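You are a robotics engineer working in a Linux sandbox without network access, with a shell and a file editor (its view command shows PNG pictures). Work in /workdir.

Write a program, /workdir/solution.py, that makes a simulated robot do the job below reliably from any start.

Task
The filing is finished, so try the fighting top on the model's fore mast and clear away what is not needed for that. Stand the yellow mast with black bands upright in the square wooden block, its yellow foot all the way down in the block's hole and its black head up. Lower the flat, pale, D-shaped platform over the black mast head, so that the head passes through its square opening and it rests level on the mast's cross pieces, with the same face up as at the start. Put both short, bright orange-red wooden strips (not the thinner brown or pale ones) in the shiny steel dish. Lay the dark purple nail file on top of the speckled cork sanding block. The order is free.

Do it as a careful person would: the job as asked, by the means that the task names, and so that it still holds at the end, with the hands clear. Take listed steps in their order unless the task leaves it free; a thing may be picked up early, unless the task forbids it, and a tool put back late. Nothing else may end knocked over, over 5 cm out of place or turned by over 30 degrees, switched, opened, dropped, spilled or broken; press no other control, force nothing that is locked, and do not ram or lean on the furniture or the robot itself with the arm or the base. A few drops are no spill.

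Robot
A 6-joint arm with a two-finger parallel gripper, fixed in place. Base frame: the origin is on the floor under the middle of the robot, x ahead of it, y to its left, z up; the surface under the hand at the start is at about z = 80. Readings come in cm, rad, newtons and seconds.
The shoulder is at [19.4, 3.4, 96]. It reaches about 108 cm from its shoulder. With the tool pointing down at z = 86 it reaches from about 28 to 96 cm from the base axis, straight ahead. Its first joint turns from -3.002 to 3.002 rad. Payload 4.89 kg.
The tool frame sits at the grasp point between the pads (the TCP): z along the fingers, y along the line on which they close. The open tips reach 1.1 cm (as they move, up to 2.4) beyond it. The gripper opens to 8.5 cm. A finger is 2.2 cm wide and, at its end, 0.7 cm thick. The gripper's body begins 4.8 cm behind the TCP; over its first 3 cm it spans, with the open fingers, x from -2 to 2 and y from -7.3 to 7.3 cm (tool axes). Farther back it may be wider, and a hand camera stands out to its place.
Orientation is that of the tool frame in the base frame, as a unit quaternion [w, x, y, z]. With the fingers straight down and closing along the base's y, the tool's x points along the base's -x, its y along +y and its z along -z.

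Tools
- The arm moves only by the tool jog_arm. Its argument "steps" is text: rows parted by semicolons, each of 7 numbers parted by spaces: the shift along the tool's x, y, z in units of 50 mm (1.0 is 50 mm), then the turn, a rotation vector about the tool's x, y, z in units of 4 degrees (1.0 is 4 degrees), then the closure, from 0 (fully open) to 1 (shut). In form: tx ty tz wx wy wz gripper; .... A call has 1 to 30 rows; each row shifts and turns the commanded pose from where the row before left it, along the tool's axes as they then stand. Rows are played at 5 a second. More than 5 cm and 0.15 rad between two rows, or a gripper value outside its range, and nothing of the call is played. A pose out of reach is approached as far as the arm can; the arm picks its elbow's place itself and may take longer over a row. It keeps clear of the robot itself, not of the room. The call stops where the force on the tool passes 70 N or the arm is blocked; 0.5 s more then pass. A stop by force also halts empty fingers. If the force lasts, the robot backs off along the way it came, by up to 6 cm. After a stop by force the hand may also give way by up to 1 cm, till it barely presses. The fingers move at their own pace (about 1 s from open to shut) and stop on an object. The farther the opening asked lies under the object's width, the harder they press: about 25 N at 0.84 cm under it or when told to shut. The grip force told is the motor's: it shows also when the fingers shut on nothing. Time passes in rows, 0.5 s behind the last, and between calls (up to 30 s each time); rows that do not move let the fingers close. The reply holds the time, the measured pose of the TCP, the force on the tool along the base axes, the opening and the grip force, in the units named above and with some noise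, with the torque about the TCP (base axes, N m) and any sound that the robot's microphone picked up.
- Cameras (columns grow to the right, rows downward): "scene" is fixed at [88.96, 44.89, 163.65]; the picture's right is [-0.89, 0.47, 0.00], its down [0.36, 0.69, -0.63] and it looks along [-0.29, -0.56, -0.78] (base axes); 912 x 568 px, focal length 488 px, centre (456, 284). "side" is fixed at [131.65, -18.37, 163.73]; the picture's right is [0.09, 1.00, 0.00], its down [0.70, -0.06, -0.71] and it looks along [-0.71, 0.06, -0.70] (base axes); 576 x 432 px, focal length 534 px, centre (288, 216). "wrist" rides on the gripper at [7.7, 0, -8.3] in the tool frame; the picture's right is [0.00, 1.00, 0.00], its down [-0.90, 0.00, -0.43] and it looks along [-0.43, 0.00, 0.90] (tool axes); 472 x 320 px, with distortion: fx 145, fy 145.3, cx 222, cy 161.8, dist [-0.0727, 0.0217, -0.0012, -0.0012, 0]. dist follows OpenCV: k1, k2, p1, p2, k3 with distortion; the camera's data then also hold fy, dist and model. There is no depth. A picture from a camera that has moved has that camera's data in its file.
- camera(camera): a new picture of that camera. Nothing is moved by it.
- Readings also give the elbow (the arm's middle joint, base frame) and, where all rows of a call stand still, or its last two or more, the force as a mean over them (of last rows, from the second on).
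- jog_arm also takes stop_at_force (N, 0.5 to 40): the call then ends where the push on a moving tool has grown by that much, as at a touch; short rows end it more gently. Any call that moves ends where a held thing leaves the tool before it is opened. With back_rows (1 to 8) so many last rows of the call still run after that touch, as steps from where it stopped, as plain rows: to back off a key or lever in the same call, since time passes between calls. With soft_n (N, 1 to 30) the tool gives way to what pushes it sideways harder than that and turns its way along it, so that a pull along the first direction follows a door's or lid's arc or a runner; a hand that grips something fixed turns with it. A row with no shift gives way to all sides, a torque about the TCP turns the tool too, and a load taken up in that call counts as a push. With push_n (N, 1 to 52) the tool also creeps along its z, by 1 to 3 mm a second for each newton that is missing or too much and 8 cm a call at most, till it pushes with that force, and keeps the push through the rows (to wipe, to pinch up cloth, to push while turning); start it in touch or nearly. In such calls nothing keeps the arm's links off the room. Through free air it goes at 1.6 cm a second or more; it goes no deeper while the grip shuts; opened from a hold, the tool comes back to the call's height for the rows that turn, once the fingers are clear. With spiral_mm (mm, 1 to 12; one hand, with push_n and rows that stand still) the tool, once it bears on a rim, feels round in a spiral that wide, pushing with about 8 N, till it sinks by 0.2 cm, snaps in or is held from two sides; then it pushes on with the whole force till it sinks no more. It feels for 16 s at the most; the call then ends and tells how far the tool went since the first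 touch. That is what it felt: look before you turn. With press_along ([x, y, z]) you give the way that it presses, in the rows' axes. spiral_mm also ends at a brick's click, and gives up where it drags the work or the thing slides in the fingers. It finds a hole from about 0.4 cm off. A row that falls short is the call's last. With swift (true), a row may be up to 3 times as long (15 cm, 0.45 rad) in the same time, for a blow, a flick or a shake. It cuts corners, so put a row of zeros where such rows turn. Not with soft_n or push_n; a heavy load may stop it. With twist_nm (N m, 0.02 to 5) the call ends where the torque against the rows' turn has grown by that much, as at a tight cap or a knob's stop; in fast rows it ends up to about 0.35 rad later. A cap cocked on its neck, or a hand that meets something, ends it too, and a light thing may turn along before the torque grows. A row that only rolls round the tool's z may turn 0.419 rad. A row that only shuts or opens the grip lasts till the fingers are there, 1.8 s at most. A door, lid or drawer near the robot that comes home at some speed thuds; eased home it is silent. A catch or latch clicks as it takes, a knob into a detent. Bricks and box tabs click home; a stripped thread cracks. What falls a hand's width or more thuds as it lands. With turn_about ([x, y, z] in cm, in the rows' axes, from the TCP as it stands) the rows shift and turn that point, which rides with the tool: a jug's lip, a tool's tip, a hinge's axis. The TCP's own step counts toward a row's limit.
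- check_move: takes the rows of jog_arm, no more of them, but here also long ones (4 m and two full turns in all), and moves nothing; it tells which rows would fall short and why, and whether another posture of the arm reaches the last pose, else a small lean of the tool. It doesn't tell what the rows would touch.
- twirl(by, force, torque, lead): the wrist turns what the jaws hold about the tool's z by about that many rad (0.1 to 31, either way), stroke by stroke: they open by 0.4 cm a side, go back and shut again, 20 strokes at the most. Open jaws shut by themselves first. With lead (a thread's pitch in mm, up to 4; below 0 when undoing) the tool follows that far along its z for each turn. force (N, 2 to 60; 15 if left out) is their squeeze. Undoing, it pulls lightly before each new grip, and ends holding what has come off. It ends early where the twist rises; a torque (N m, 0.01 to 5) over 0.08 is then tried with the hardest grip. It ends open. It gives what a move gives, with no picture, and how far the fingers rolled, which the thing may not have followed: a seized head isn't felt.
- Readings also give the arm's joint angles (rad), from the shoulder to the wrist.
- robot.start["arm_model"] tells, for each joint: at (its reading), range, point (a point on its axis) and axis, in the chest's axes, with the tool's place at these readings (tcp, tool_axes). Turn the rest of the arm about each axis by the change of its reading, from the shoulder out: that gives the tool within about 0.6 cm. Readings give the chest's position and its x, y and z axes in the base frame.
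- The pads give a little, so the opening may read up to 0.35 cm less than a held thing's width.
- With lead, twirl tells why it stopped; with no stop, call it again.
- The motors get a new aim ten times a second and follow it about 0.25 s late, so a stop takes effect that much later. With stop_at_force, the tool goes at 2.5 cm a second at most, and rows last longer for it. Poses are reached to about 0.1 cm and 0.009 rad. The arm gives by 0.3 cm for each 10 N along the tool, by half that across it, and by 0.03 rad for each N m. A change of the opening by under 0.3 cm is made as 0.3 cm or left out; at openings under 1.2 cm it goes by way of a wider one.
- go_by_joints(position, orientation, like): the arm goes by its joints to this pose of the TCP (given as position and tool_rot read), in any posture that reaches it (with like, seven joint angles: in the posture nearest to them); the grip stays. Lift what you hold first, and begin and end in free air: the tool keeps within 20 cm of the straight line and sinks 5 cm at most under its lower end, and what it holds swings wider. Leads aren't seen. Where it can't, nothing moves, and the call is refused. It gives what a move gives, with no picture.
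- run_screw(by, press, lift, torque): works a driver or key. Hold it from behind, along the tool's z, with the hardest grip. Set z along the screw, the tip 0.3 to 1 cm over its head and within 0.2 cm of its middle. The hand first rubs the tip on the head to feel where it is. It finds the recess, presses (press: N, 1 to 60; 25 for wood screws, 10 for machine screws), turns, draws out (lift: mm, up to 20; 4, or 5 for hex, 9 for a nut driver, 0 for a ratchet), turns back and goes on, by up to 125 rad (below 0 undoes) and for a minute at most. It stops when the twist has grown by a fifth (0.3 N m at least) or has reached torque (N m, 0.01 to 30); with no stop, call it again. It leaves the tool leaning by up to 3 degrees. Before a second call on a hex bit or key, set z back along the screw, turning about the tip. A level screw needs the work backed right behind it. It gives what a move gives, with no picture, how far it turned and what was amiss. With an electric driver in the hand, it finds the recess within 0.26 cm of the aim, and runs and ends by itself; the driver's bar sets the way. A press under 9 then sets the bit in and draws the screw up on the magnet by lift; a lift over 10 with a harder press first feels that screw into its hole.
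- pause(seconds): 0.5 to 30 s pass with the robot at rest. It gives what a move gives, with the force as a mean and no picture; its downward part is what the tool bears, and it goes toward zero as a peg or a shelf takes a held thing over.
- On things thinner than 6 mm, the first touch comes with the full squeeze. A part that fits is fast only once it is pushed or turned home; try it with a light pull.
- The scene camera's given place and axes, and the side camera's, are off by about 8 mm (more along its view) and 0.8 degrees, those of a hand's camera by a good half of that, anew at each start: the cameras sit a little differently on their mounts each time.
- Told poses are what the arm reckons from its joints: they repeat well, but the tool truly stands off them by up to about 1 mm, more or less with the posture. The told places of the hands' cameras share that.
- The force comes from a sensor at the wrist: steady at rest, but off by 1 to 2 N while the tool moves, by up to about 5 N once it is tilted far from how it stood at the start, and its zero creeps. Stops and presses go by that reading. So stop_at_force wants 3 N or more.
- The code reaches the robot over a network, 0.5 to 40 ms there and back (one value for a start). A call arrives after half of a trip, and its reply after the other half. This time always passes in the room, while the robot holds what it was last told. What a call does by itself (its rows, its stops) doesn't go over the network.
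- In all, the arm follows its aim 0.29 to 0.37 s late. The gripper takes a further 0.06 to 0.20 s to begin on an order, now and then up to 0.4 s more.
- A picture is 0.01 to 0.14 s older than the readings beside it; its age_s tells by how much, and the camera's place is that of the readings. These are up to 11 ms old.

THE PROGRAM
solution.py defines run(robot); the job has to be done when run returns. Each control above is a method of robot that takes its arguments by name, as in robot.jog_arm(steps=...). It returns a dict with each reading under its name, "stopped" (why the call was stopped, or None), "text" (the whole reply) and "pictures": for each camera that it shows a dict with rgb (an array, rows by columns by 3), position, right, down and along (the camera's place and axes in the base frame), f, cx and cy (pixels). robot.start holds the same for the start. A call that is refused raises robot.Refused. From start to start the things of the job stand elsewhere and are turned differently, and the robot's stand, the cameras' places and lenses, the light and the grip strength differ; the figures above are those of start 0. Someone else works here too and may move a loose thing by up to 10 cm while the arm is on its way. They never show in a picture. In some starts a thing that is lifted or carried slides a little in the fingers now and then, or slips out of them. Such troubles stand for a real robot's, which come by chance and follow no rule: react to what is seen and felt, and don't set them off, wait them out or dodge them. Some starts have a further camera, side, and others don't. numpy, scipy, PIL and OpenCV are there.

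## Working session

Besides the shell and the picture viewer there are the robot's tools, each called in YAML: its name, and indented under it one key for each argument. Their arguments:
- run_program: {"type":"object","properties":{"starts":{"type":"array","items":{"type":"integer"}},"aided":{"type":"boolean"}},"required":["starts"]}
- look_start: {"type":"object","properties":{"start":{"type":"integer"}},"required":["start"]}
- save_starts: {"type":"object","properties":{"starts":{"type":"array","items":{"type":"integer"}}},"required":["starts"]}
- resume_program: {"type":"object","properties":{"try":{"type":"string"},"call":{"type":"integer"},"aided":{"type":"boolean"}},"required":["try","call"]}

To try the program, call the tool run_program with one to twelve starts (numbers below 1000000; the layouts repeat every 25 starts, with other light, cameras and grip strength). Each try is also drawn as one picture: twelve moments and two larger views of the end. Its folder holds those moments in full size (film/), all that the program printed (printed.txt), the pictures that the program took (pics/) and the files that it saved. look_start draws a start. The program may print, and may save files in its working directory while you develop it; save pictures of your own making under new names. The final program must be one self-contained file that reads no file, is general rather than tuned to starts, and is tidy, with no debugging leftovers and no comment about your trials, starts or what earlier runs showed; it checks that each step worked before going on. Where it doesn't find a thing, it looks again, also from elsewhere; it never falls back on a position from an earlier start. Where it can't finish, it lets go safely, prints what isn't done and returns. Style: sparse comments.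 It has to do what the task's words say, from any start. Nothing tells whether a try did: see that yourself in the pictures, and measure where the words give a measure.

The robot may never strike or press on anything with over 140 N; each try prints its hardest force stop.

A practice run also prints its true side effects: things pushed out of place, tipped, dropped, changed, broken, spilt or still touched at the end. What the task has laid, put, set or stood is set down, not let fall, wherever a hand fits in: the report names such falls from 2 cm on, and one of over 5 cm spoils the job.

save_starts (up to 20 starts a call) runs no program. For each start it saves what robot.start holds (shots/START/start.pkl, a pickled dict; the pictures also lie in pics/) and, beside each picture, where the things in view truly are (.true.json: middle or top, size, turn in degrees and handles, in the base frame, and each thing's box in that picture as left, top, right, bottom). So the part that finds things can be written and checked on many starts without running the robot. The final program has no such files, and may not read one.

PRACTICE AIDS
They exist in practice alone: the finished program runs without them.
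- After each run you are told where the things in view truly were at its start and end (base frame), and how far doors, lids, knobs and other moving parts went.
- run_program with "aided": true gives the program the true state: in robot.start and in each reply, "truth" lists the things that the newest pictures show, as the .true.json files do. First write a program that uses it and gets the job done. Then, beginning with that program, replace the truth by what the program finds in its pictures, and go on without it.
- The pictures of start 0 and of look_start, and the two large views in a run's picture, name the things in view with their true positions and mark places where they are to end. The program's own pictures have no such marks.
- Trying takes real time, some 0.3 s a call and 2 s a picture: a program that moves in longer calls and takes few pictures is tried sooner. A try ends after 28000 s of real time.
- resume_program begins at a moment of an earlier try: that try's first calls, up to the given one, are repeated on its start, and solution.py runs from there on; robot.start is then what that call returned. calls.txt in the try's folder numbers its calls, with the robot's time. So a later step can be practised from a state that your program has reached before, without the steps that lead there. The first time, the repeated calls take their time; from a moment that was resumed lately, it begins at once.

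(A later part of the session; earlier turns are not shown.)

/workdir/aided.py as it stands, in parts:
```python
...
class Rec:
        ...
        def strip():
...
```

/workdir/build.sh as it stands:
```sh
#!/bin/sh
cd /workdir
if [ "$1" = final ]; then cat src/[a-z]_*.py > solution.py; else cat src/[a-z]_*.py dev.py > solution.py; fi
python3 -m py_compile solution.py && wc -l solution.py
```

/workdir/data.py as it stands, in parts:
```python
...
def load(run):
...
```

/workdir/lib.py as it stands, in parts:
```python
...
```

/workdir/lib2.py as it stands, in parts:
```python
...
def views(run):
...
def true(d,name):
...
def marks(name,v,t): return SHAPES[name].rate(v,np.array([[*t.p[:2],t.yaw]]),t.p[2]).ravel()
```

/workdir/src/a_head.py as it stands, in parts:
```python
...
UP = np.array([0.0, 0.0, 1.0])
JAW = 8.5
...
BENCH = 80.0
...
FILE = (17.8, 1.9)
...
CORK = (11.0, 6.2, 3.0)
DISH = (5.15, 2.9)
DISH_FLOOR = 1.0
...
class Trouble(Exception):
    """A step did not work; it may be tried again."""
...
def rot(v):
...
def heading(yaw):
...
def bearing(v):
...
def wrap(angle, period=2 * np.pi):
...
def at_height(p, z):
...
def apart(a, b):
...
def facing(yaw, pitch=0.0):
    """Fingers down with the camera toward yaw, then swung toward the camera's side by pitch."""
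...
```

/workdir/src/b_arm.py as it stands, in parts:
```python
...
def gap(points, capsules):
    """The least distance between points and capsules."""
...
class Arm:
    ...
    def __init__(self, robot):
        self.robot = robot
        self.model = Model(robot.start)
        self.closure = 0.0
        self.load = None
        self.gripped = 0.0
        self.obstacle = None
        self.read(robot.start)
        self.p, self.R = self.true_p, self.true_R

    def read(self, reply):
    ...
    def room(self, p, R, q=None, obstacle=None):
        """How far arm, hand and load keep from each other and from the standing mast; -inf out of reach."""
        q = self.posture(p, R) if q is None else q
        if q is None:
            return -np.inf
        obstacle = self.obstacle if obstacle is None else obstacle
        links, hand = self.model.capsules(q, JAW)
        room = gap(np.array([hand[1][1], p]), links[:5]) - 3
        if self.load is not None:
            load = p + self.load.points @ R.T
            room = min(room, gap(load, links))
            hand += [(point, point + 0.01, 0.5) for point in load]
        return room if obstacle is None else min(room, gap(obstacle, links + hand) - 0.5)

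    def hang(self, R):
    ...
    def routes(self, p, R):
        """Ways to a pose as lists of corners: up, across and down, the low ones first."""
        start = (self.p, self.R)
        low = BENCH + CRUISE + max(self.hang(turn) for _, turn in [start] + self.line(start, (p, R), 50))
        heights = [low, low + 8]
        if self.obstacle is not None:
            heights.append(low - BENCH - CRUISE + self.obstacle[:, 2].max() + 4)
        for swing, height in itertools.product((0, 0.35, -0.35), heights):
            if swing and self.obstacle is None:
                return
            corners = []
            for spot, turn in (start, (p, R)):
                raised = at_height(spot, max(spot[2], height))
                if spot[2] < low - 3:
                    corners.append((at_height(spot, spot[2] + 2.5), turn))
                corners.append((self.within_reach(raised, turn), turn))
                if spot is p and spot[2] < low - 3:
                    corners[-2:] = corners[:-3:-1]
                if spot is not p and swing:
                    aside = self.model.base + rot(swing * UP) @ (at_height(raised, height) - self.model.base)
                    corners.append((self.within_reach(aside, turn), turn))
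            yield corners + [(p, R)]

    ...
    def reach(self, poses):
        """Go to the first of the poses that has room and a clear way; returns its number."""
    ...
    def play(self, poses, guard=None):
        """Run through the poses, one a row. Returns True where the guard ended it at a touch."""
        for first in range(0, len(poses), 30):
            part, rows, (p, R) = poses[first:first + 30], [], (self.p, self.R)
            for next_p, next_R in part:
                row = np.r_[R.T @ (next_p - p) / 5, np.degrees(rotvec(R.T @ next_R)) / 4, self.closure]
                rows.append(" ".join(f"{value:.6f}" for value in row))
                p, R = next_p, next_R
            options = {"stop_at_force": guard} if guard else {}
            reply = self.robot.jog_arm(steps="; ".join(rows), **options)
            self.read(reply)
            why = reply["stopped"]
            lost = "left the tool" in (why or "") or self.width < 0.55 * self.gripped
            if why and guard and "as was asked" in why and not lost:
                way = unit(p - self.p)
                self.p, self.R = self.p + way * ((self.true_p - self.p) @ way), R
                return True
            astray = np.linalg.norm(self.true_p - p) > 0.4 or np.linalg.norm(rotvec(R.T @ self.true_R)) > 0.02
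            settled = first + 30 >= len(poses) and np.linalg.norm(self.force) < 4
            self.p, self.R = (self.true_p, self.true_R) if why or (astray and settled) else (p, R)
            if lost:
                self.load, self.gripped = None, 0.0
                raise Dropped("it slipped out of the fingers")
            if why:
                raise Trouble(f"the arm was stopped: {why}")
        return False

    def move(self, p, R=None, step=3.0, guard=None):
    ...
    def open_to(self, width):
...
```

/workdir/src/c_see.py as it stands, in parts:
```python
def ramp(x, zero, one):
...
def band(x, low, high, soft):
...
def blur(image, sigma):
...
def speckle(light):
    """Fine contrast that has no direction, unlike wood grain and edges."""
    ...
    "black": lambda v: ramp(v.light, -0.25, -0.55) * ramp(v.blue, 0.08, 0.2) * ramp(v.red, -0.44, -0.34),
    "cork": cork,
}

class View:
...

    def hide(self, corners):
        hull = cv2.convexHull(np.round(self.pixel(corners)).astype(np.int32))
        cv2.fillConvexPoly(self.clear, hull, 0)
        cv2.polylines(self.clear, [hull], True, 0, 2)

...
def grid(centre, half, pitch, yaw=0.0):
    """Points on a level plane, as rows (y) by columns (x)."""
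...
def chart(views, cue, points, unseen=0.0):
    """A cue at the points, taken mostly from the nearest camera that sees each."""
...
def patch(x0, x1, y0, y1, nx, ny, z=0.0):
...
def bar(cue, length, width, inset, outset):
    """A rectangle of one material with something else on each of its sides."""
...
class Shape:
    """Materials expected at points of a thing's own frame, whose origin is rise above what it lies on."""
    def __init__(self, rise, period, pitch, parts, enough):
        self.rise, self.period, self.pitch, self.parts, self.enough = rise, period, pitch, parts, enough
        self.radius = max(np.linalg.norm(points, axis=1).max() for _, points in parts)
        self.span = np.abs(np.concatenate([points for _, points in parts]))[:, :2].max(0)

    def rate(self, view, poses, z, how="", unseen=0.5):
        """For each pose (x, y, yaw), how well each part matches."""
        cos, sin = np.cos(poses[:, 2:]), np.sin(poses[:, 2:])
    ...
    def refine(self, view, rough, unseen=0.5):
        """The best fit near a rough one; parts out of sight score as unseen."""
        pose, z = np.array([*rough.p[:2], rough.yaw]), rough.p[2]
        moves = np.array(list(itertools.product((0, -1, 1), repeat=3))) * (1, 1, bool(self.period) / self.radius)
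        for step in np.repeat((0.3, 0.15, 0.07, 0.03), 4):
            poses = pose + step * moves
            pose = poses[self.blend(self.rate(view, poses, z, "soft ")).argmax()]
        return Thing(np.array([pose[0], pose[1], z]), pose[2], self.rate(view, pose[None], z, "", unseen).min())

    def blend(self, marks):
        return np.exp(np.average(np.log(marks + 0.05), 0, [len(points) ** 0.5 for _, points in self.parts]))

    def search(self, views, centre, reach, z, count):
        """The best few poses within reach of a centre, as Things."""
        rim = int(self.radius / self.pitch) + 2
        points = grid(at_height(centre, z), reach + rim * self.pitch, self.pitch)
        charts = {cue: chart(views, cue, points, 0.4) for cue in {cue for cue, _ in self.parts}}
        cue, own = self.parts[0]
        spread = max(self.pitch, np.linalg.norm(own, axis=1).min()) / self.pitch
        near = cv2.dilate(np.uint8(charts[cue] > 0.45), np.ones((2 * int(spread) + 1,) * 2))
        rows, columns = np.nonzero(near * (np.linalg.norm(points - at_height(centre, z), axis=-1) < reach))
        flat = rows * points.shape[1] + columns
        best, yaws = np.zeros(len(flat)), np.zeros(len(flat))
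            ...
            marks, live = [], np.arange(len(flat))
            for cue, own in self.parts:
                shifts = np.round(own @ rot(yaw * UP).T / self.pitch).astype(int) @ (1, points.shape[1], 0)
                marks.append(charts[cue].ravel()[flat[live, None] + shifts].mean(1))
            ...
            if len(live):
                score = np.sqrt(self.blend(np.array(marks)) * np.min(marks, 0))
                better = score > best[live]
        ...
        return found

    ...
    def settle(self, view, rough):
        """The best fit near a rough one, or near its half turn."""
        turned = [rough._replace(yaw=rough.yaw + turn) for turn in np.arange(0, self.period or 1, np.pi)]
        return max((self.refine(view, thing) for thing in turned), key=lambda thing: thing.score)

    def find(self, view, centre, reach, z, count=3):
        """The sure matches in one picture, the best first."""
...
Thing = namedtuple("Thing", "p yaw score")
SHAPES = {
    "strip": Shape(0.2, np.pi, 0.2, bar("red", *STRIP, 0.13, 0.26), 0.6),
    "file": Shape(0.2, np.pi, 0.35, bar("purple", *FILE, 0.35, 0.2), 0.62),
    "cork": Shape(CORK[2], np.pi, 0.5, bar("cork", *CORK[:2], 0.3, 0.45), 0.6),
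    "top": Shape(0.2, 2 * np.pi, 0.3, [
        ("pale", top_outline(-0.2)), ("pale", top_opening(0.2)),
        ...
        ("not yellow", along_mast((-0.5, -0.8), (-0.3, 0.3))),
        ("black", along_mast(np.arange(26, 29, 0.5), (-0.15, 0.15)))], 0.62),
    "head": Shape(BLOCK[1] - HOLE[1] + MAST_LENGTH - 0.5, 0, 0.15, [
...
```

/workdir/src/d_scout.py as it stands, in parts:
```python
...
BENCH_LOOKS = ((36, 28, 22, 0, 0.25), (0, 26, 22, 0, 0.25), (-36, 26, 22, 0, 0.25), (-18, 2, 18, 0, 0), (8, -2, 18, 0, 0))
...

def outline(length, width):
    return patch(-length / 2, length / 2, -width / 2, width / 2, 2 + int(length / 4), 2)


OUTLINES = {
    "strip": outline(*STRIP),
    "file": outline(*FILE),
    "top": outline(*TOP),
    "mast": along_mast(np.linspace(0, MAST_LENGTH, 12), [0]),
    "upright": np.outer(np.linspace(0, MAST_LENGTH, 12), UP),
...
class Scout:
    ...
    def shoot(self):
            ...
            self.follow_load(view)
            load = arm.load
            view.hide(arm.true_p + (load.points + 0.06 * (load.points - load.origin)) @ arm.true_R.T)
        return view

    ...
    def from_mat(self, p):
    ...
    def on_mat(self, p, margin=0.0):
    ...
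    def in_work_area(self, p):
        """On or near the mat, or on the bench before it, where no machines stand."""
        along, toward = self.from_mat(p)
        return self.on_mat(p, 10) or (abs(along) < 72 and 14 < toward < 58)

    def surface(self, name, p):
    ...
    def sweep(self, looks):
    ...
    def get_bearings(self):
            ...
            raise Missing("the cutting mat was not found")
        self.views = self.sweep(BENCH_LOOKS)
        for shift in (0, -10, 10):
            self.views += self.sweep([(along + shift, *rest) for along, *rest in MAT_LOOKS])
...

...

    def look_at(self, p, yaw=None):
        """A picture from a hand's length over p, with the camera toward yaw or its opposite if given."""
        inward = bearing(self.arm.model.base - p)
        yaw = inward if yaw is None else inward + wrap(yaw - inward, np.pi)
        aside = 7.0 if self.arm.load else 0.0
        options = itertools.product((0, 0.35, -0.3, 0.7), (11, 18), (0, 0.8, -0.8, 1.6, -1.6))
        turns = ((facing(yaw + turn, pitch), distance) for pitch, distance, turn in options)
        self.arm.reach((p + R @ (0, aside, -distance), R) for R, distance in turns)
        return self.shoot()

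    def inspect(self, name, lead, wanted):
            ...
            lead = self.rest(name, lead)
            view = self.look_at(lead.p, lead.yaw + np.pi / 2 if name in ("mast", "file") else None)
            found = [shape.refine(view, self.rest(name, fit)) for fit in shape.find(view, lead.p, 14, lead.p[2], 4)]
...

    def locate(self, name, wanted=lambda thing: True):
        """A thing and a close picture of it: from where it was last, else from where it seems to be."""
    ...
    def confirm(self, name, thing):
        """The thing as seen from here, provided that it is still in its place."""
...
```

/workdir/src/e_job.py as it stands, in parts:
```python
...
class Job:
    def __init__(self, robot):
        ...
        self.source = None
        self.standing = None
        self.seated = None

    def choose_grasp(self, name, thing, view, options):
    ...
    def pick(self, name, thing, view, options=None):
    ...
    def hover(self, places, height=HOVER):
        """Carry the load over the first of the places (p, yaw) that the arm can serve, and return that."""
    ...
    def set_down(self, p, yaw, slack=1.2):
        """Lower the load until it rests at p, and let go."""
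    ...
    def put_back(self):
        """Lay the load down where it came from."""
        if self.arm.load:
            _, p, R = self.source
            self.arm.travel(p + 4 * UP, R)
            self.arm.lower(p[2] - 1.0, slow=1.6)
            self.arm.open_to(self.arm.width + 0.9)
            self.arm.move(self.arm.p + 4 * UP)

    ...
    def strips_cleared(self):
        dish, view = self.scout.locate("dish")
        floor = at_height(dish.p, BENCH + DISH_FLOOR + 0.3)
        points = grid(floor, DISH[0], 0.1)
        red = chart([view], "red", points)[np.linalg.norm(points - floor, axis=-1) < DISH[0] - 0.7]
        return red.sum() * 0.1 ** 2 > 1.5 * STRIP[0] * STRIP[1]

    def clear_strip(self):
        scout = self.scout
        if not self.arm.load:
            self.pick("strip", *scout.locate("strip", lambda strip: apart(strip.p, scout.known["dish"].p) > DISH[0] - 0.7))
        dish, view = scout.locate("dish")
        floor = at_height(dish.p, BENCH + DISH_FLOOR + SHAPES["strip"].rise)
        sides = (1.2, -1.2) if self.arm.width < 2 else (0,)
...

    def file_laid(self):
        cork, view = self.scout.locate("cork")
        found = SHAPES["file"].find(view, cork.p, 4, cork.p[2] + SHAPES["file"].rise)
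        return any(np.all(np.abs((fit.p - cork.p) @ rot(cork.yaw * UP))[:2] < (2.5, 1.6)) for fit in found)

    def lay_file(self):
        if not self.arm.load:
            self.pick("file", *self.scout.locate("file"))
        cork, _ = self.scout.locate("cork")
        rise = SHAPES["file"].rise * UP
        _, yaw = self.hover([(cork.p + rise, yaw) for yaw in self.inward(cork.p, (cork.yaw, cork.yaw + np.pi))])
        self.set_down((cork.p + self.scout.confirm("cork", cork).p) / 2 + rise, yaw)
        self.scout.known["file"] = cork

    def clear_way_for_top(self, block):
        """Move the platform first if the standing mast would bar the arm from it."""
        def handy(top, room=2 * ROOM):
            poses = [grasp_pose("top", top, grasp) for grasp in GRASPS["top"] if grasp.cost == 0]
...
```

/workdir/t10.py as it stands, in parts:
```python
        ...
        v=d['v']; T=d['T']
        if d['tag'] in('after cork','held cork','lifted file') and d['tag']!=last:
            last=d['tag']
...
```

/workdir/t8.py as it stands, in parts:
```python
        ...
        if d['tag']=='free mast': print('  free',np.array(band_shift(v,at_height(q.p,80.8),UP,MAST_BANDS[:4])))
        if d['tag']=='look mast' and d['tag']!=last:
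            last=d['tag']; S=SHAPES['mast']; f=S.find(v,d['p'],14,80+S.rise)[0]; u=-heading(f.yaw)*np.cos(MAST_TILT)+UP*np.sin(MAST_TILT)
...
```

View /workdir/v/a.png

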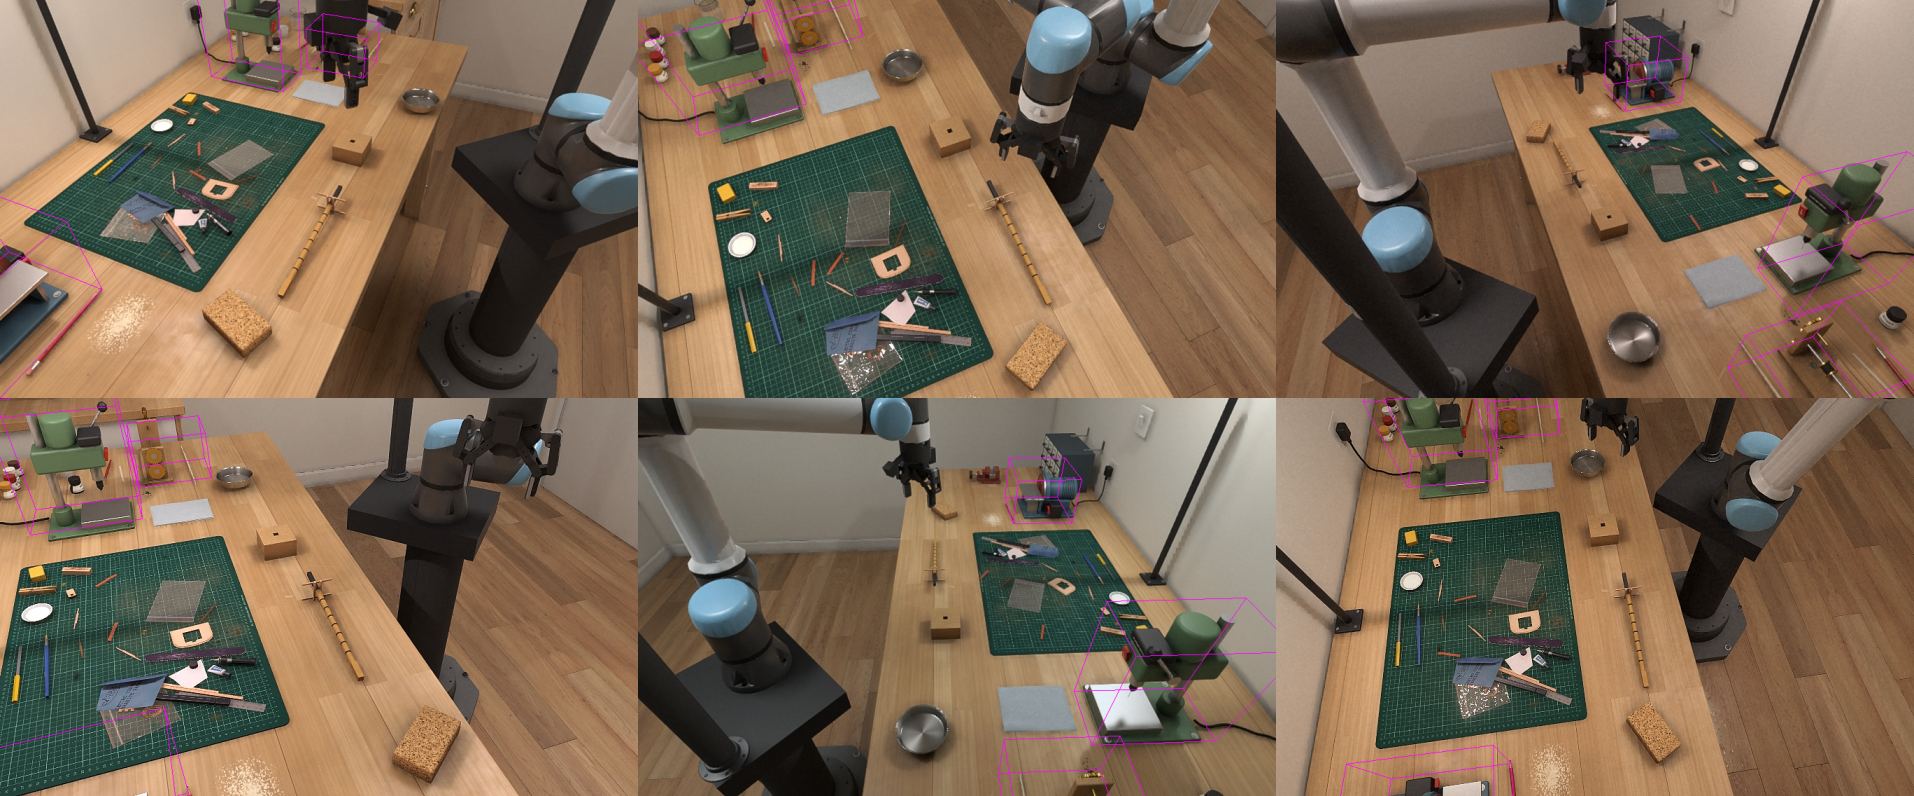

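```bash
cd /workdir && cat > ed.py <<'EOF'
def sub(f,*pairs):
    p=f'/workdir/src/{f}.py'; s=open(p).read()
    for a,b in zip(pairs[::2],pairs[1::2]):
        assert s.count(a)==1,(f,s.count(a),a)
        s=s.replace(a,b)
    open(p,'w').write(s)
def func(f,name,new,indent='    '):
    import re
    p=f'/workdir/src/{f}.py'; s=open(p).read()
    m=re.search(r'^'+indent+r'def '+name+r'\(.*?(?=^\n'+(indent+'def |^\n\n\S' if indent else r'\n\S')+r'|\Z)',s,re.S|re.M); assert m,name
    s=s[:m.start()]+new+(s[m.end():] if new else s[m.end()+(1 if indent else 2):]); open(p,'w').write(s)
EOF
python3 -W ignore - <<'EOF'
from ed import *
sub('b_arm',
'''        self.obstacle = None
''','''        self.obstacle = None
        self.machines = None
''',
'''from each other and from the standing mast; -inf out of reach."""''','''from each other, the machines and the standing mast; -inf out of reach."""''',
'''        return room if obstacle is None else min(room, gap(obstacle, links + hand) - 0.5)
''','''        return min([room] + [gap(points, links + hand) - 0.5 for points in (obstacle, self.machines) if points is not None])
''',
'''        heights = [low, low + 8]
''','''        heights = [low, low + 8, low + 16]
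''',
'''            if why:
                raise Trouble(f"the arm was stopped: {why}")
''','''            if why or np.linalg.norm(self.force) > 15:
                raise Trouble(f"the arm met something ({why})")
''')
func('c_see','cork','',indent='')
sub('c_see',
'''    "cork": cork,
''','''    "cork": lambda v: (ramp(speckle(v.light), 0.003, 0.009) * band(blur(v.blue, 1.5), -0.13, -0.045, 0.04)
                       * band(blur(v.red, 1.5), -0.02, 0.08, 0.04)),
''',
'''    def hide(self, corners):''','''    def hide(self, corners, margin=1):''',
'''cv2.polylines(self.clear, [hull], True, 0, 2)''','''cv2.polylines(self.clear, [hull], True, 0, 2 * margin)''',
'''        self.span = np.abs(np.concatenate([points for _, points in parts]))[:, :2].max(0)
''','''        self.span = np.abs(np.concatenate([points for _, points in parts]))[:, :2].max(0)
        self.middle = (parts[0][1][:, 0].min() + parts[0][1][:, 0].max()) / 2 if period else 0.0
        self.level_parts = [(cue, points) for cue, points in parts if abs(points[:, 2].mean()) < 1]
''',
'''    def blend(self, marks):
        return np.exp(np.average(np.log(marks + 0.05), 0, [len(points) ** 0.5 for _, points in self.parts]))
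''','''    @staticmethod
    def blend(marks, parts):
        return np.exp(np.average(np.log(marks + 0.05), 0, [len(points) ** 0.5 for _, points in parts]))
''',
'''self.blend(self.rate(view, poses, z, "soft "))''','''self.blend(self.rate(view, poses, z, "soft "), self.parts)''',
'''for cue in {cue for cue, _ in self.parts}}''','''for cue in {cue for cue, _ in self.level_parts}}''',
'''            for cue, own in self.parts:
                shifts''','''            for cue, own in self.level_parts:
                shifts''',
'''self.blend(np.array(marks))''','''self.blend(np.array(marks), self.level_parts)''',
'''        turned = [rough._replace(yaw=rough.yaw + turn) for turn in np.arange(0, self.period or 1, np.pi)]
        return max((self.refine(view, thing) for thing in turned), key=lambda thing: thing.score)
''','''        turned = Thing(rough.p + 2 * self.middle * heading(rough.yaw), rough.yaw + np.pi, 0)
        fits = [self.refine(view, thing) for thing in ([rough, turned] if self.period > np.pi else [rough])]
        return max(fits, key=lambda fit: fit.score)
''',
'''np.arange(26, 29, 0.5)''','''np.arange(26.6, 29, 0.4)''',
'''    "cork": Shape(''','''    "laid file": Shape(CORK[2] + 0.2, np.pi, 0.35, bar("purple", *FILE, 0.35, 0.2)
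                       + [("cork", np.concatenate([patch(-3, 3, s * 1.8, s * 2.4, 9, 3) for s in (1, -1)]))], 0.55),
    "cork": Shape(''')
sub('d_scout',
'''            load = arm.load
            view.hide(arm.true_p + (load.points + 0.06 * (load.points - load.origin)) @ arm.true_R.T)
''','''            view.hide(arm.true_p + arm.load.points @ arm.true_R.T, 6)
''',
'''

def outline(length''','''
# Room left for the machines at the back of the bench, beyond the mat's ends: along, toward the robot, height.
MACHINES = (((-56, -45), (-20, 3), (3, 25)), ((-76, -64), (4, 22), (3, 14)), ((41, 56), (-20, 5), (3, 17)))


def outline(length''',
'''        """On or near the mat, or on the bench before it, where no machines stand."""
        along, toward = self.from_mat(p)
        return self.on_mat(p, 10) or (abs(along) < 72 and 14 < toward < 58)
''','''        """On or near the mat, or on the bench before it."""
        along, toward = self.from_mat(p)
        return self.on_mat(p, 11) or (abs(along) < 62 and 8 < toward < 58) or (abs(along) < 75 and 24 < toward < 58)
''',
'''        self.views = self.sweep(BENCH_LOOKS)
        for shift''','''        boxes = [list(itertools.product(*(np.linspace(*span, 5) for span in box))) for box in MACHINES]
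        arm.machines = self.mat.p + np.concatenate(boxes) @ rot(self.mat.yaw * UP).T
        self.views = self.sweep(BENCH_LOOKS)
        for shift''',
'''    def look_at(self, p, yaw=None):
        """A picture from a hand's length over p, with the camera toward yaw or its opposite if given."""
        inward = bearing(self.arm.model.base - p)
        yaw = inward if yaw is None else inward + wrap(yaw - inward, np.pi)
        aside = 7.0 if self.arm.load else 0.0
        options = itertools.product((0, 0.35, -0.3, 0.7), (11, 18), (0, 0.8, -0.8, 1.6, -1.6))
        turns = ((facing(yaw + turn, pitch), distance) for pitch, distance, turn in options)
        self.arm.reach((p + R @ (0, aside, -distance), R) for R, distance in turns)
        return self.shoot()
''','''    def look_at(self, name, thing):
        """A picture from a hand's length away; a long thing runs across it where there is room for that."""
        arm, shape = self.arm, SHAPES[name]
        p = thing.p + 1.5 * shape.middle * heading(thing.yaw)
        yaw = bearing(arm.model.base - p)
        if shape.radius > 2 * shape.span[1] > 2 or name == "cork":
            yaw += wrap(thing.yaw + np.pi / 2 - yaw, np.pi)
        if arm.closure and not arm.load:
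            arm.open_to(JAW)
        options = itertools.product((0, 0.35, -0.3, 0.7), (11, 18), (0, 0.8, -0.8, 1.6, -1.6))
        turns = ((facing(yaw + turn, pitch), distance) for pitch, distance, turn in options)
        arm.reach((p - distance * R[:, 2], R) for R, distance in turns)
        return self.shoot()
''',
'''self.look_at(lead.p, lead.yaw + np.pi / 2 if name in ("mast", "file") else None)''','''self.look_at(name, lead)''',
'''        if shape.radius > 2 * shape.span[1] > 2 or name == "cork":''','''        if shape.period and shape.radius > 5:''')
sub('e_job',
'''        self.standing = None
        self.seated = None
''','''        self.dish_view = None
        self.laid = self.standing = self.seated = None
''',
'''        dish, view = self.scout.locate("dish")
        floor = at_height(dish.p, BENCH + DISH_FLOOR + 0.3)
        points = grid(floor, DISH[0], 0.1)
        red = chart([view], "red", points)''','''        dish, self.dish_view = self.scout.locate("dish")
        floor = at_height(dish.p, BENCH + DISH_FLOOR + 0.3)
        points = grid(floor, DISH[0], 0.1)
        red = chart([self.dish_view], "red", points)''',
'''        if not self.arm.load:
            self.pick("strip", *scout.locate("strip", lambda strip: apart(strip.p, scout.known["dish"].p) > DISH[0] - 0.7))
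        dish, view = scout.locate("dish")
''','''        if self.arm.load:
            dish, view = scout.locate("dish")
        else:
            dish, view = scout.known["dish"], self.dish_view
            self.pick("strip", *scout.locate("strip", lambda strip: apart(strip.p, dish.p) > DISH[0] - 0.7))
''')
func('e_job','file_laid','''    def file_laid(self):
        if not self.laid:
            return False
        found = SHAPES["laid file"].find(self.scout.look_at("laid file", self.laid), self.laid.p, 12, self.laid.p[2])
        self.laid = found[0] if found else None
        return bool(found)
''')
func('e_job','lay_file','''    def lay_file(self):
        scout = self.scout
        if self.arm.load or "cork" not in scout.known:
            scout.locate("cork")
        if not self.arm.load:
            self.pick("file", *scout.locate("file"))
        cork, rise = scout.known["cork"], SHAPES["file"].rise * UP
        _, yaw = self.hover([(cork.p + rise, yaw) for yaw in self.inward(cork.p, (cork.yaw, cork.yaw + np.pi))])
        middle = (cork.p + scout.confirm("cork", cork).p) / 2 + rise
        self.set_down(middle, yaw)
        self.laid = scout.known["file"] = Thing(middle, yaw, 1)
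''')
EOF
cat > t12.py <<'EOF'
from lib2 import *
D=views('009_start0')
for n,s in SHAPES.items(): print(n,round(s.radius,1),round(s.middle,2),end='; ')
print()
for d in D:
    v=d['v']
    if d['tag'].endswith('inspect mast'): print(d['i'],'mast',[(k.p,round(k.score,2)) for k in SHAPES['mast'].find(v,true(d,'mast').p,14,true(d,'mast').p[2],4)])
    if d['tag']=='file_laid/inspect cork': print(d['i'],'laid',[(k.p,marks('laid file',v,k)) for k in SHAPES['laid file'].find(v,true(d,'cork').p,12,83.2)])
    if d['tag'].endswith('cork') and d['w']<3:
        f=d['T']['file'][0]; v.hide(f[0]+OUTLINES['file']@rot(f[1]*UP).T,6); k=SHAPES['cork'].refine(v,true(d,'cork'),0.9); print(d['i'],d['tag'],k.p-true(d,'cork').p,k.score)
import lib
for run in lib.RUNS:
    for d in lib.views(run):
        if d['tag']=='after cork': print(run,[(marks('laid file',d['v'],k)) for k in SHAPES['laid file'].find(d['v'],true(d,'cork').p,12,83.2)])
        if d['tag']=='look mast': print([(round(apart(k.p,true(d,'mast').p),1),round(float(k.score),2)) for k in SHAPES['mast'].find(d['v'],true(d,'mast').p,14,true(d,'mast').p[2],4)],end='')
EOF
python3 t12.py; ./build.sh
```

```text
strip 3.4 0.0; file 9.5 0.0; laid file 9.5 0.0; cork 6.5 0.0; top 5.0 0.0; dish 7.4 0.0; block 3.2 0.0; mast 21.2 -3.69; head 1.4 0.0; 
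20 laid []
23 lay_file/inspect cork [-0.04  0.3   0.  ] 0.71631604
24 lay_file/confirm cork [0.22 0.22 0.  ] 0.8491918
25 laid [(array([86.51, 16.43, 83.2 ]), array([0.92, 0.98, 0.98, 0.98, 0.98, 0.96], dtype=float32))]
26 laid [(array([86.38, 16.4 , 83.2 ]), array([0.92, 0.98, 0.98, 0.98, 0.98, 0.94], dtype=float32))]
27 laid []
33 laid [(array([86.48, 16.43, 83.2 ]), array([0.93, 0.98, 0.98, 0.98, 0.98, 0.95], dtype=float32))]
41 mast [(array([66.76,  0.3 , 81.17]), np.float32(0.93))]
47 mast [(array([66.79,  0.33, 81.17]), np.float32(0.93))]
48 mast []
51 mast [(array([66.85,  0.35, 81.17]), np.float32(0.94))]
62 laid [(array([86.48, 16.43, 83.2 ]), array([0.92, 0.98, 0.98, 0.98, 0.98, 0.95], dtype=float32))]
006_start1 [array([0.92, 0.98, 0.98, 0.98, 0.98, 0.84], dtype=float32)]
[(np.float64(0.1), 0.94)][(np.float64(0.2), 0.93)]006_start7 [array([0.94, 0.98, 0.98, 0.98, 0.98, 0.92], dtype=float32)]
[(np.float64(0.5), 0.92)][(np.float64(0.4), 0.92)]008_start2 [array([0.94, 0.98, 0.98, 0.98, 0.98, 0.96], dtype=float32)]
[(np.float64(0.3), 0.92)][(np.float64(0.3), 0.93)][(np.float64(0.3), 0.93)][(np.float64(0.4), 0.92)][(np.float64(0.4), 0.91)][(np.float64(0.4), 0.92)][(np.float64(0.5), 0.92)][(np.float64(0.5), 0.91)]008_start6 [array([0.89, 0.98, 0.98, 0.98, 0.98, 0.96], dtype=float32)]
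[(np.float64(0.4), 0.89)][(np.float64(0.4), 0.89)]1426 solution.py
```

run_program:
  starts: [1,2,3,4,5,6]
  aided: true

```text
start 1: the program ran to its end; ended at 315 s after 169 calls; force stops 0; side effects: none; picture: runs/010_start1/film.png
truly, at the start (base frame, cm): fore mast middle [61.7, -4.8, 81.8], turned 45.0 degrees; mast block socket top [42.4, -28.3, 80.8], turned -135.0 degrees; fighting top middle [76.2, -27.1, 80.5], turned -131.0 degrees; mast crosstrees top [55.0, -11.5, 82.6], turned 45.0 degrees; notched trestletree middle [77.4, -44.6, 80.5], turned 80.0 degrees; parts dish top [15.0, -41.7, 81.0], turned 88.0 degrees; notched trestletree middle [79.7, -34.1, 80.5], turned 122.0 degrees; nail file middle [80.0, -23.5, 80.5], turned -57.0 degrees; sanding block middle [80.6, 8.4, 81.5], turned -65.0 degrees; mast holding block middle [42.4, -28.3, 82.1], turned -135.0 degrees; pin vice middle [78.6, -16.3, 81.0], turned -67.0 degrees; walnut batten middle [69.2, -28.5, 80.4], turned -174.0 degrees; glue tube cap middle [81.8, -15.2, 81.0], turned 174.0 degrees; glue tube middle [81.6, -17.1, 80.7], turned 174.0 degrees; black bottle cap middle [82.3, -22.2, 80.7], turned -135.0 degrees; marker cap middle [87.1, -12.6, 80.7], turned 111.0 degrees
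truly, at the end (base frame, cm): fore mast middle [42.4, -28.2, 95.5], turned -135.0 degrees; mast block socket top [42.4, -28.3, 80.8], turned -135.0 degrees; fighting top middle [42.2, -28.3, 105.2], turned -135.0 degrees; mast crosstrees top [42.4, -28.2, 105.0], turned -135.0 degrees; notched trestletree middle [13.9, -42.1, 81.1], turned 100.0 degrees; parts dish top [15.0, -41.7, 81.0], turned 88.0 degrees; notched trestletree middle [16.2, -41.4, 81.1], turned 100.0 degrees; nail file middle [80.3, 8.3, 83.2], turned -64.0 degrees; sanding block middle [80.7, 8.3, 81.5], turned -65.0 degrees; mast holding block middle [42.4, -28.3, 82.1], turned -135.0 degrees; walnut batten middle [69.2, -28.5, 80.4], turned -174.0 degrees; drill switch middle [48.4, -70.0, 97.7], turned to -12.0 degrees (shut -12.0, open 12.0); empty zip bag middle [69.1, -36.5, 80.4], its own corners [[72.8, -29.6, 80.4], [60.7, -35.3, 80.4], [64.6, -43.7, 80.4], [76.8, -37.9, 80.4]], 100% lying open
truly, parts that move: drill switch turns from -12 (shut) to 12 (open) degrees: -12 at the start, -12 to -12 on the way, -12 at the end; drill quill slides from 0 (shut) to 30 (open) mm: -0 at the start, -0 to -0 on the way, -0 at the end; drill chuck turns from 0 (shut) to 360 (open) degrees: 0 at the start, 0 to 0 on the way, 0 at the end; serving lay shaft turns from 0 (shut) to 360 (open) degrees: -0 at the start, -0 to -0 on the way, -0 at the end; serving crank turns from 0 (shut) to 360 (open) degrees: -0 at the start, -0 to -0 on the way, -0 at the end; serving bobbin slides from 0 (shut) to 130 (open) mm: 0 at the start, 0 to 0 on the way, 0 at the end
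Done.

start 2: the program ran to its end; ended at 423 s after 218 calls; force stops 0; side effects: fighting top was dropped, not set down; picture: runs/010_start2/film.png
truly, at the start (base frame, cm): fore mast middle [61.7, -4.8, 81.8], turned 45.0 degrees; mast block socket top [42.4, -28.3, 80.8], turned -135.0 degrees; fighting top middle [76.2, -27.1, 80.5], turned -131.0 degrees; mast crosstrees top [55.0, -11.5, 82.6], turned 45.0 degrees; notched trestletree middle [80.8, -37.9, 80.5], turned -6.0 degrees; parts dish top [25.8, -48.9, 81.0], turned 42.0 degrees; notched trestletree middle [84.4, -41.1, 80.5], turned 28.0 degrees; nail file middle [80.0, -23.5, 80.5], turned -57.0 degrees; sanding block middle [82.7, 6.2, 81.5], turned 162.0 degrees; pin vice middle [78.6, -16.3, 81.0], turned -67.0 degrees; mast holding block middle [42.4, -28.3, 82.1], turned -135.0 degrees; walnut batten middle [69.2, -28.5, 80.4], turned -174.0 degrees; glue tube cap middle [81.8, -15.2, 81.0], turned 174.0 degrees; glue tube middle [81.6, -17.1, 80.7], turned 174.0 degrees; black bottle cap middle [82.3, -22.2, 80.7], turned -135.0 degrees; marker cap middle [87.1, -12.6, 80.7], turned 111.0 degrees
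truly, at the end (base frame, cm): fore mast middle [42.4, -28.3, 95.5], turned -45.0 degrees; mast block socket top [42.4, -28.3, 80.8], turned -135.0 degrees; fighting top middle [41.9, -28.0, 105.2], turned -135.0 degrees; mast crosstrees top [42.4, -28.3, 105.0], turned -45.0 degrees; notched trestletree middle [24.7, -49.4, 81.1], turned -70.0 degrees; parts dish top [25.8, -48.9, 81.0], turned 42.0 degrees; notched trestletree middle [26.9, -48.1, 81.1], turned -70.0 degrees; nail file middle [82.7, 6.2, 83.2], turned -18.0 degrees; sanding block middle [82.7, 6.2, 81.5], turned 162.0 degrees; mast holding block middle [42.4, -28.3, 82.1], turned -135.0 degrees; walnut batten middle [69.2, -28.5, 80.4], turned -174.0 degrees; empty zip bag middle [69.1, -36.5, 80.4], its own corners [[72.8, -29.6, 80.4], [60.7, -35.3, 80.4], [64.6, -43.7, 80.4], [76.8, -37.9, 80.4]], 100% lying open; drill switch middle [48.4, -70.0, 97.7], turned to -12.0 degrees (shut -12.0, open 12.0); steel parts dish middle [25.8, -48.9, 81.5], turned 42.0 degrees
truly, parts that move: drill switch turns from -12 (shut) to 12 (open) degrees: -12 at the start, -12 to -12 on the way, -12 at the end; drill quill slides from 0 (shut) to 30 (open) mm: -0 at the start, -0 to -0 on the way, -0 at the end; drill feed lever turns from 0 (shut) to 60 (open) degrees: -0 at the start, -0 to -0 on the way, -0 at the end; drill chuck turns from 0 (shut) to 360 (open) degrees: 0 at the start, 0 to 0 on the way, 0 at the end; serving bobbin slides from 0 (shut) to 130 (open) mm: 0 at the start, 0 to 0 on the way, 0 at the end
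Done.

start 3: the program crashed; ended at 57 s after 29 calls; force stops 0; side effects: trestletree is still touched; picture: runs/010_start3/film.png
truly, at the start (base frame, cm): fore mast middle [61.7, -11.9, 81.8], turned 45.0 degrees; mast block socket top [42.4, -35.4, 80.8], turned -135.0 degrees; fighting top middle [76.2, -34.2, 80.5], turned -131.0 degrees; mast crosstrees top [55.0, -18.6, 82.6], turned 45.0 degrees; notched trestletree middle [59.5, -57.4, 80.5], turned -141.0 degrees; parts dish top [18.6, -59.2, 81.0], turned -68.0 degrees; notched trestletree middle [72.0, -52.5, 80.5], turned -128.0 degrees; nail file middle [79.9, -30.6, 80.5], turned -57.0 degrees; sanding block middle [82.5, 11.8, 81.5], turned -160.0 degrees
truly, at the end (base frame, cm): fore mast middle [61.7, -11.9, 81.8], turned 45.0 degrees; mast block socket top [42.4, -35.4, 80.8], turned -135.0 degrees; fighting top middle [76.2, -34.2, 80.5], turned -131.0 degrees; mast crosstrees top [55.0, -18.6, 82.6], turned 45.0 degrees; notched trestletree middle [59.5, -57.4, 80.5], turned -141.0 degrees; parts dish top [18.6, -59.2, 81.0], turned -68.0 degrees; notched trestletree middle [71.7, -52.9, 80.5], turned -129.0 degrees; nail file middle [79.9, -30.6, 80.5], turned -57.0 degrees; sanding block middle [82.5, 11.8, 81.5], turned -160.0 degrees; empty zip bag middle [69.1, -43.5, 80.4], its own corners [[72.8, -36.7, 80.4], [60.7, -42.4, 80.4], [64.6, -50.8, 80.4], [76.8, -45.0, 80.4]], 100% lying open; cutting mat middle [80.3, -44.9, 80.1], turned -135.0 degrees; spare crosstree middle [82.2, -57.5, 80.4], turned -141.0 degrees; mast cap blank middle [77.1, -64.3, 80.6], turned -120.0 degrees; short walnut batten middle [88.2, -50.1, 80.4], turned -127.0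 degrees; crosstree middle [85.2, -41.5, 80.4], turned -95.0 degrees; walnut batten middle [69.2, -35.6, 80.4], turned -174.0 degrees
truly, parts that move: drill switch turns from -12 (shut) to 12 (open) degrees: -12 at the start, -12 to -12 on the way, -12 at the end; drill quill slides from 0 (shut) to 30 (open) mm: -0 at the start, -0 to -0 on the way, -0 at the end; drill feed lever turns from 0 (shut) to 60 (open) degrees: -0 at the start, -0 to -0 on the way, -0 at the end; drill chuck turns from 0 (shut) to 360 (open) degrees: 0 at the start, 0 to 0 on the way, 0 at the end; serving crank turns from 0 (shut) to 360 (open) degrees: -0 at the start, -0 to -0 on the way, -0 at the end; serving bobbin slides from 0 (shut) to 130 (open) mm: 0 at the start, 0 to 0 on the way, 0 at the end; serving lay shaft turns from 0 (shut) to 360 (open) degrees: -0 at the start, -0 to -0 on the way, -0 at the end
Traceback (most recent call last):
  File "solution.py", line 1314, in attempt
    act()
    ~~~^^
  File "solution.py", line 1400, in g
    try: r=f(*a,**k)
           ~^^^^^^^^
  File "solution.py", line 1081, in clear_strip
    self.pick("strip", *scout.locate("strip", lambda strip: apart(strip.p, dish.p) > DISH[0] - 0.7))
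    ~~~~~~~~~^^^^^^^^^^^^^^^^^^^^^^^^^^^^^^^^^^^^^^^^^^^^^^^^^^^^^^^^^^^^^^^^^^^^^^^^^^^^^^^^^^^^^^^
  File "solution.py", line 1400, in g
    try: r=f(*a,**k)
           ~^^^^^^^^
  File "solution.py", line 1012, in pick
    arm.shut()
    ~~~~~~~~^^
  File "solution.py", line 329, in shut
    self.play([(self.p, self.R)] * 2)
    ~~~~~~~~~^^^^^^^^^^^^^^^^^^^^^^^^
  File "solution.py", line 306, in play
    raise Dropped("it slipped out of the fingers")
<run_path>.Dropped: it slipped out of the fingers

During handling of the above exception, another exception occurred:

Traceback (most recent call last):
  File "solution.py", line 1422, in run
    try: _run(rec)
         ~~~~^^^^^
  File "solution.py", line 1340, in run
    undone = job.run()
  File "solution.py", line 1331, in run
    results = {name: self.attempt(*step) for name, step in steps.items()}
                     ~~~~~~~~~~~~^^^^^^^
  File "solution.py", line 1318, in attempt
    self.recover(trouble)
    ~~~~~~~~~~~~^^^^^^^^^
  File "solution.py", line 1299, in recover
    self.scout.known[self.source[0]] = Thing(arm.p, 0.0, 0)
                     ~~~~~~~~~~~^^^
TypeError: 'NoneType' object is not subscriptable

start 4: the program ran to its end; ended at 405 s after 224 calls; force stops 0; side effects: none; picture: runs/010_start4/film.png
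truly, at the start (base frame, cm): fore mast middle [58.1, -1.3, 81.8], turned 45.0 degrees; mast block socket top [38.9, -24.7, 80.8], turned -135.0 degrees; fighting top middle [72.7, -23.5, 80.5], turned -131.0 degrees; mast crosstrees top [51.4, -7.9, 82.6], turned 45.0 degrees; notched trestletree middle [57.5, -53.2, 80.5], turned 83.0 degrees; parts dish top [23.6, -25.9, 81.0], turned -47.0 degrees; notched trestletree middle [79.8, -36.5, 80.5], turned 101.0 degrees; nail file middle [76.4, -20.0, 80.5], turned -57.0 degrees; sanding block middle [83.0, 10.5, 81.5], turned 47.0 degrees; mast holding block middle [38.9, -24.7, 82.1], turned -135.0 degrees; steel parts dish middle [23.6, -25.9, 81.5], turned -47.0 degrees; walnut batten middle [65.7, -25.0, 80.4], turned -174.0 degrees; empty zip bag middle [65.5, -32.9, 80.4], its own corners [[69.3, -26.0, 80.4], [57.1, -31.8, 80.4], [61.1, -40.1, 80.4], [73.2, -34.4, 80.4]], 100% lying open; pin vice middle [75.1, -12.7, 81.0], turned -67.0 degrees
truly, at the end (base frame, cm): fore mast middle [38.9, -24.7, 95.5], turned -135.0 degrees; mast block socket top [38.9, -24.7, 80.8], turned -135.0 degrees; fighting top middle [38.8, -24.9, 105.2], turned 45.0 degrees; mast crosstrees top [38.9, -24.7, 105.0], turned -135.0 degrees; notched trestletree middle [22.5, -26.6, 81.1], turned 117.0 degrees; parts dish top [23.6, -25.9, 81.0], turned -47.0 degrees; notched trestletree middle [24.6, -25.4, 81.1], turned -60.0 degrees; nail file middle [82.9, 10.8, 83.2], turned 47.0 degrees; sanding block middle [83.0, 10.5, 81.5], turned 47.0 degrees; mast holding block middle [38.9, -24.7, 82.1], turned -135.0 degrees; steel parts dish middle [23.6, -25.9, 81.5], turned -47.0 degrees; walnut batten middle [65.7,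 -25.0, 80.4], turned -174.0 degrees; empty zip bag middle [65.5, -32.9, 80.4], its own corners [[69.3, -26.0, 80.4], [57.1, -31.8, 80.4], [61.1, -40.1, 80.4], [73.2, -34.4, 80.4]], 100% lying open; drill switch middle [44.8, -66.5, 97.7], turned to -12.0 degrees (shut -12.0, open 12.0)
truly, parts that move: drill switch turns from -12 (shut) to 12 (open) degrees: -12 at the start, -12 to -12 on the way, -12 at the end; drill quill slides from 0 (shut) to 30 (open) mm: -0 at the start, -0 to -0 on the way, -0 at the end; drill feed lever turns from 0 (shut) to 60 (open) degrees: -0 at the start, -0 to -0 on the way, -0 at the end; drill chuck turns from 0 (shut) to 360 (open) degrees: 0 at the start, 0 to 0 on the way, 0 at the end
Done.

start 5: the program ran to its end; ended at 575 s after 321 calls; force stops 0; side effects: none; picture: runs/010_start5/film.png
truly, at the start (base frame, cm): fore mast middle [68.7, -4.8, 81.8], turned 45.0 degrees; mast block socket top [49.5, -28.3, 80.8], turned -135.0 degrees; fighting top middle [83.3, -27.1, 80.5], turned -131.0 degrees; mast crosstrees top [62.1, -11.5, 82.6], turned 45.0 degrees; notched trestletree middle [71.9, -52.2, 80.5], turned -84.0 degrees; parts dish top [27.6, -35.6, 81.0], turned 56.0 degrees; notched trestletree middle [71.1, -26.7, 80.5], turned 82.0 degrees; nail file middle [87.0, -23.5, 80.5], turned -57.0 degrees; sanding block middle [80.7, 20.0, 81.5], turned -139.0 degrees
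truly, at the end (base frame, cm): fore mast middle [49.5, -28.3, 95.5], turned -135.0 degrees; mast block socket top [49.5, -28.3, 80.8], turned -135.0 degrees; fighting top middle [49.6, -28.2, 105.2], turned -134.0 degrees; mast crosstrees top [49.5, -28.3, 105.0], turned -135.0 degrees; notched trestletree middle [29.0, -35.1, 81.1], turned -60.0 degrees; parts dish top [27.6, -35.6, 81.0], turned 56.0 degrees; notched trestletree middle [26.7, -36.8, 81.1], turned 100.0 degrees; nail file middle [80.8, 20.4, 83.2], turned 40.0 degrees; sanding block middle [80.7, 20.0, 81.5], turned -139.0 degrees; mast holding block middle [49.5, -28.3, 82.1], turned -135.0 degrees; walnut batten middle [76.3, -28.5, 80.4], turned -174.0 degrees; empty zip bag middle [76.1, -36.5, 80.4], its own corners [[79.9, -29.6, 80.4], [67.7, -35.3, 80.4], [71.7, -43.7, 80.4], [83.8, -37.9, 80.4]], 100% lying open; drill switch middle [55.5, -70.0, 97.7], turned to -12.0 degrees (shut -12.0, open 12.0); steel parts dish middle [27.6, -35.6, 81.5], turned 56.0 degrees
truly, parts that move: drill switch turns from -12 (shut) to 12 (open) degrees: -12 at the start, -12 to -12 on the way, -12 at the end; drill quill slides from 0 (shut) to 30 (open) mm: -0 at the start, -0 to -0 on the way, -0 at the end; drill chuck turns from 0 (shut) to 360 (open) degrees: 0 at the start, 0 to 0 on the way, 0 at the end; serving bobbin slides from 0 (shut) to 130 (open) mm: 0 at the start, 0 to 0 on the way, 0 at the end
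Done.

start 6: the program ran to its end; ended at 671 s after 385 calls; force stops 0; side effects: none; picture: runs/010_start6/film.png
truly, at the start (base frame, cm): fore mast middle [58.1, -1.3, 81.8], turned 45.0 degrees; mast block socket top [38.9, -24.7, 80.8], turned -135.0 degrees; fighting top middle [72.7, -23.5, 80.5], turned -131.0 degrees; mast crosstrees top [51.4, -7.9, 82.6], turned 45.0 degrees; notched trestletree middle [76.6, -40.1, 80.5], turned 144.0 degrees; parts dish top [20.7, -43.8, 81.0], turned 161.0 degrees; notched trestletree middle [89.7, -32.2, 80.5], turned -61.0 degrees; nail file middle [76.4, -20.0, 80.5], turned -57.0 degrees; sanding block middle [76.2, 15.8, 81.5], turned 71.0 degrees; mast holding block middle [38.9, -24.7, 82.1], turned -135.0 degrees; steel parts dish middle [20.7, -43.8, 81.5], turned 161.0 degrees; cotton rag middle [34.8, -55.7, 80.1], its own corners [[33.3, -46.5, 80.1], [33.2, -46.7, 80.3], [43.6, -57.5, 80.2], [43.7, -57.3, 80.1]], 52% lying open; drill switch middle [44.8, -66.5, 97.7], turned to -12.0 degrees (shut -12.0, open 12.0); empty zip bag middle [65.5, -32.9, 80.4], its own corners [[69.3, -26.0, 80.4], [57.1, -31.8, 80.4], [61.1, -40.1, 80.4], [73.2, -34.4, 80.4]], 100% lying open; walnut batten middle [65.7, -25.0, 80.4], turned -174.0 degrees; drill quill middle [46.0, -70.0, 95.1], slid to -0.0 (shut 0.0, open 3.0)
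truly, at the end (base frame, cm): fore mast middle [38.9, -24.8, 95.5], turned -135.0 degrees; mast block socket top [38.9, -24.8, 80.8], turned -135.0 degrees; fighting top middle [38.9, -24.7, 105.2], turned -134.0 degrees; mast crosstrees top [38.9, -24.8, 105.0], turned -135.0 degrees; notched trestletree middle [40.9, -44.1, 80.2], turned 113.0 degrees; parts dish top [20.7, -43.8, 81.0], turned 161.0 degrees; notched trestletree middle [19.5, -44.2, 81.1], turned -70.0 degrees; nail file middle [76.0, 16.1, 83.2], turned 70.0 degrees; sanding block middle [76.1, 15.8, 81.5], turned 71.0 degrees; mast holding block middle [38.9, -24.8, 82.1], turned -135.0 degrees; walnut batten middle [65.7, -25.0, 80.4], turned -174.0 degrees; empty zip bag middle [65.5, -32.9, 80.4], its own corners [[69.3, -26.0, 80.4], [57.1, -31.8, 80.4], [61.1, -40.1, 80.4], [73.2, -34.4, 80.4]], 100% lying open; drill switch middle [44.8, -66.5, 97.7], turned to -12.0 degrees (shut -12.0, open 12.0)
truly, parts that move: drill switch turns from -12 (shut) to 12 (open) degrees: -12 at the start, -12 to -12 on the way, -12 at the end; drill quill slides from 0 (shut) to 30 (open) mm: -0 at the start, -0 to -0 on the way, -0 at the end; drill feed lever turns from 0 (shut) to 60 (open) degrees: -0 at the start, -0 to -0 on the way, -0 at the end; drill chuck turns from 0 (shut) to 360 (open) degrees: 0 at the start, 0 to 0 on the way, 0 at the end; serving bobbin slides from 0 (shut) to 130 (open) mm: 0 at the start, 0 to 0 on the way, 0 at the end; serving lay shaft turns from 0 (shut) to 360 (open) degrees: -0 at the start, -0 to -0 on the way, -0 at the end; sander switch turns from -12 (shut) to 12 (open) degrees: -12 at the start, -12 to -12 on the way, -12 at the end; sanding disc turns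 from 0 (shut) to 360 (open) degrees: 0 at the start, 0 to 0 on the way, 0 at the end
Not done: put both strips in the dish (the orange strip was not found)
```

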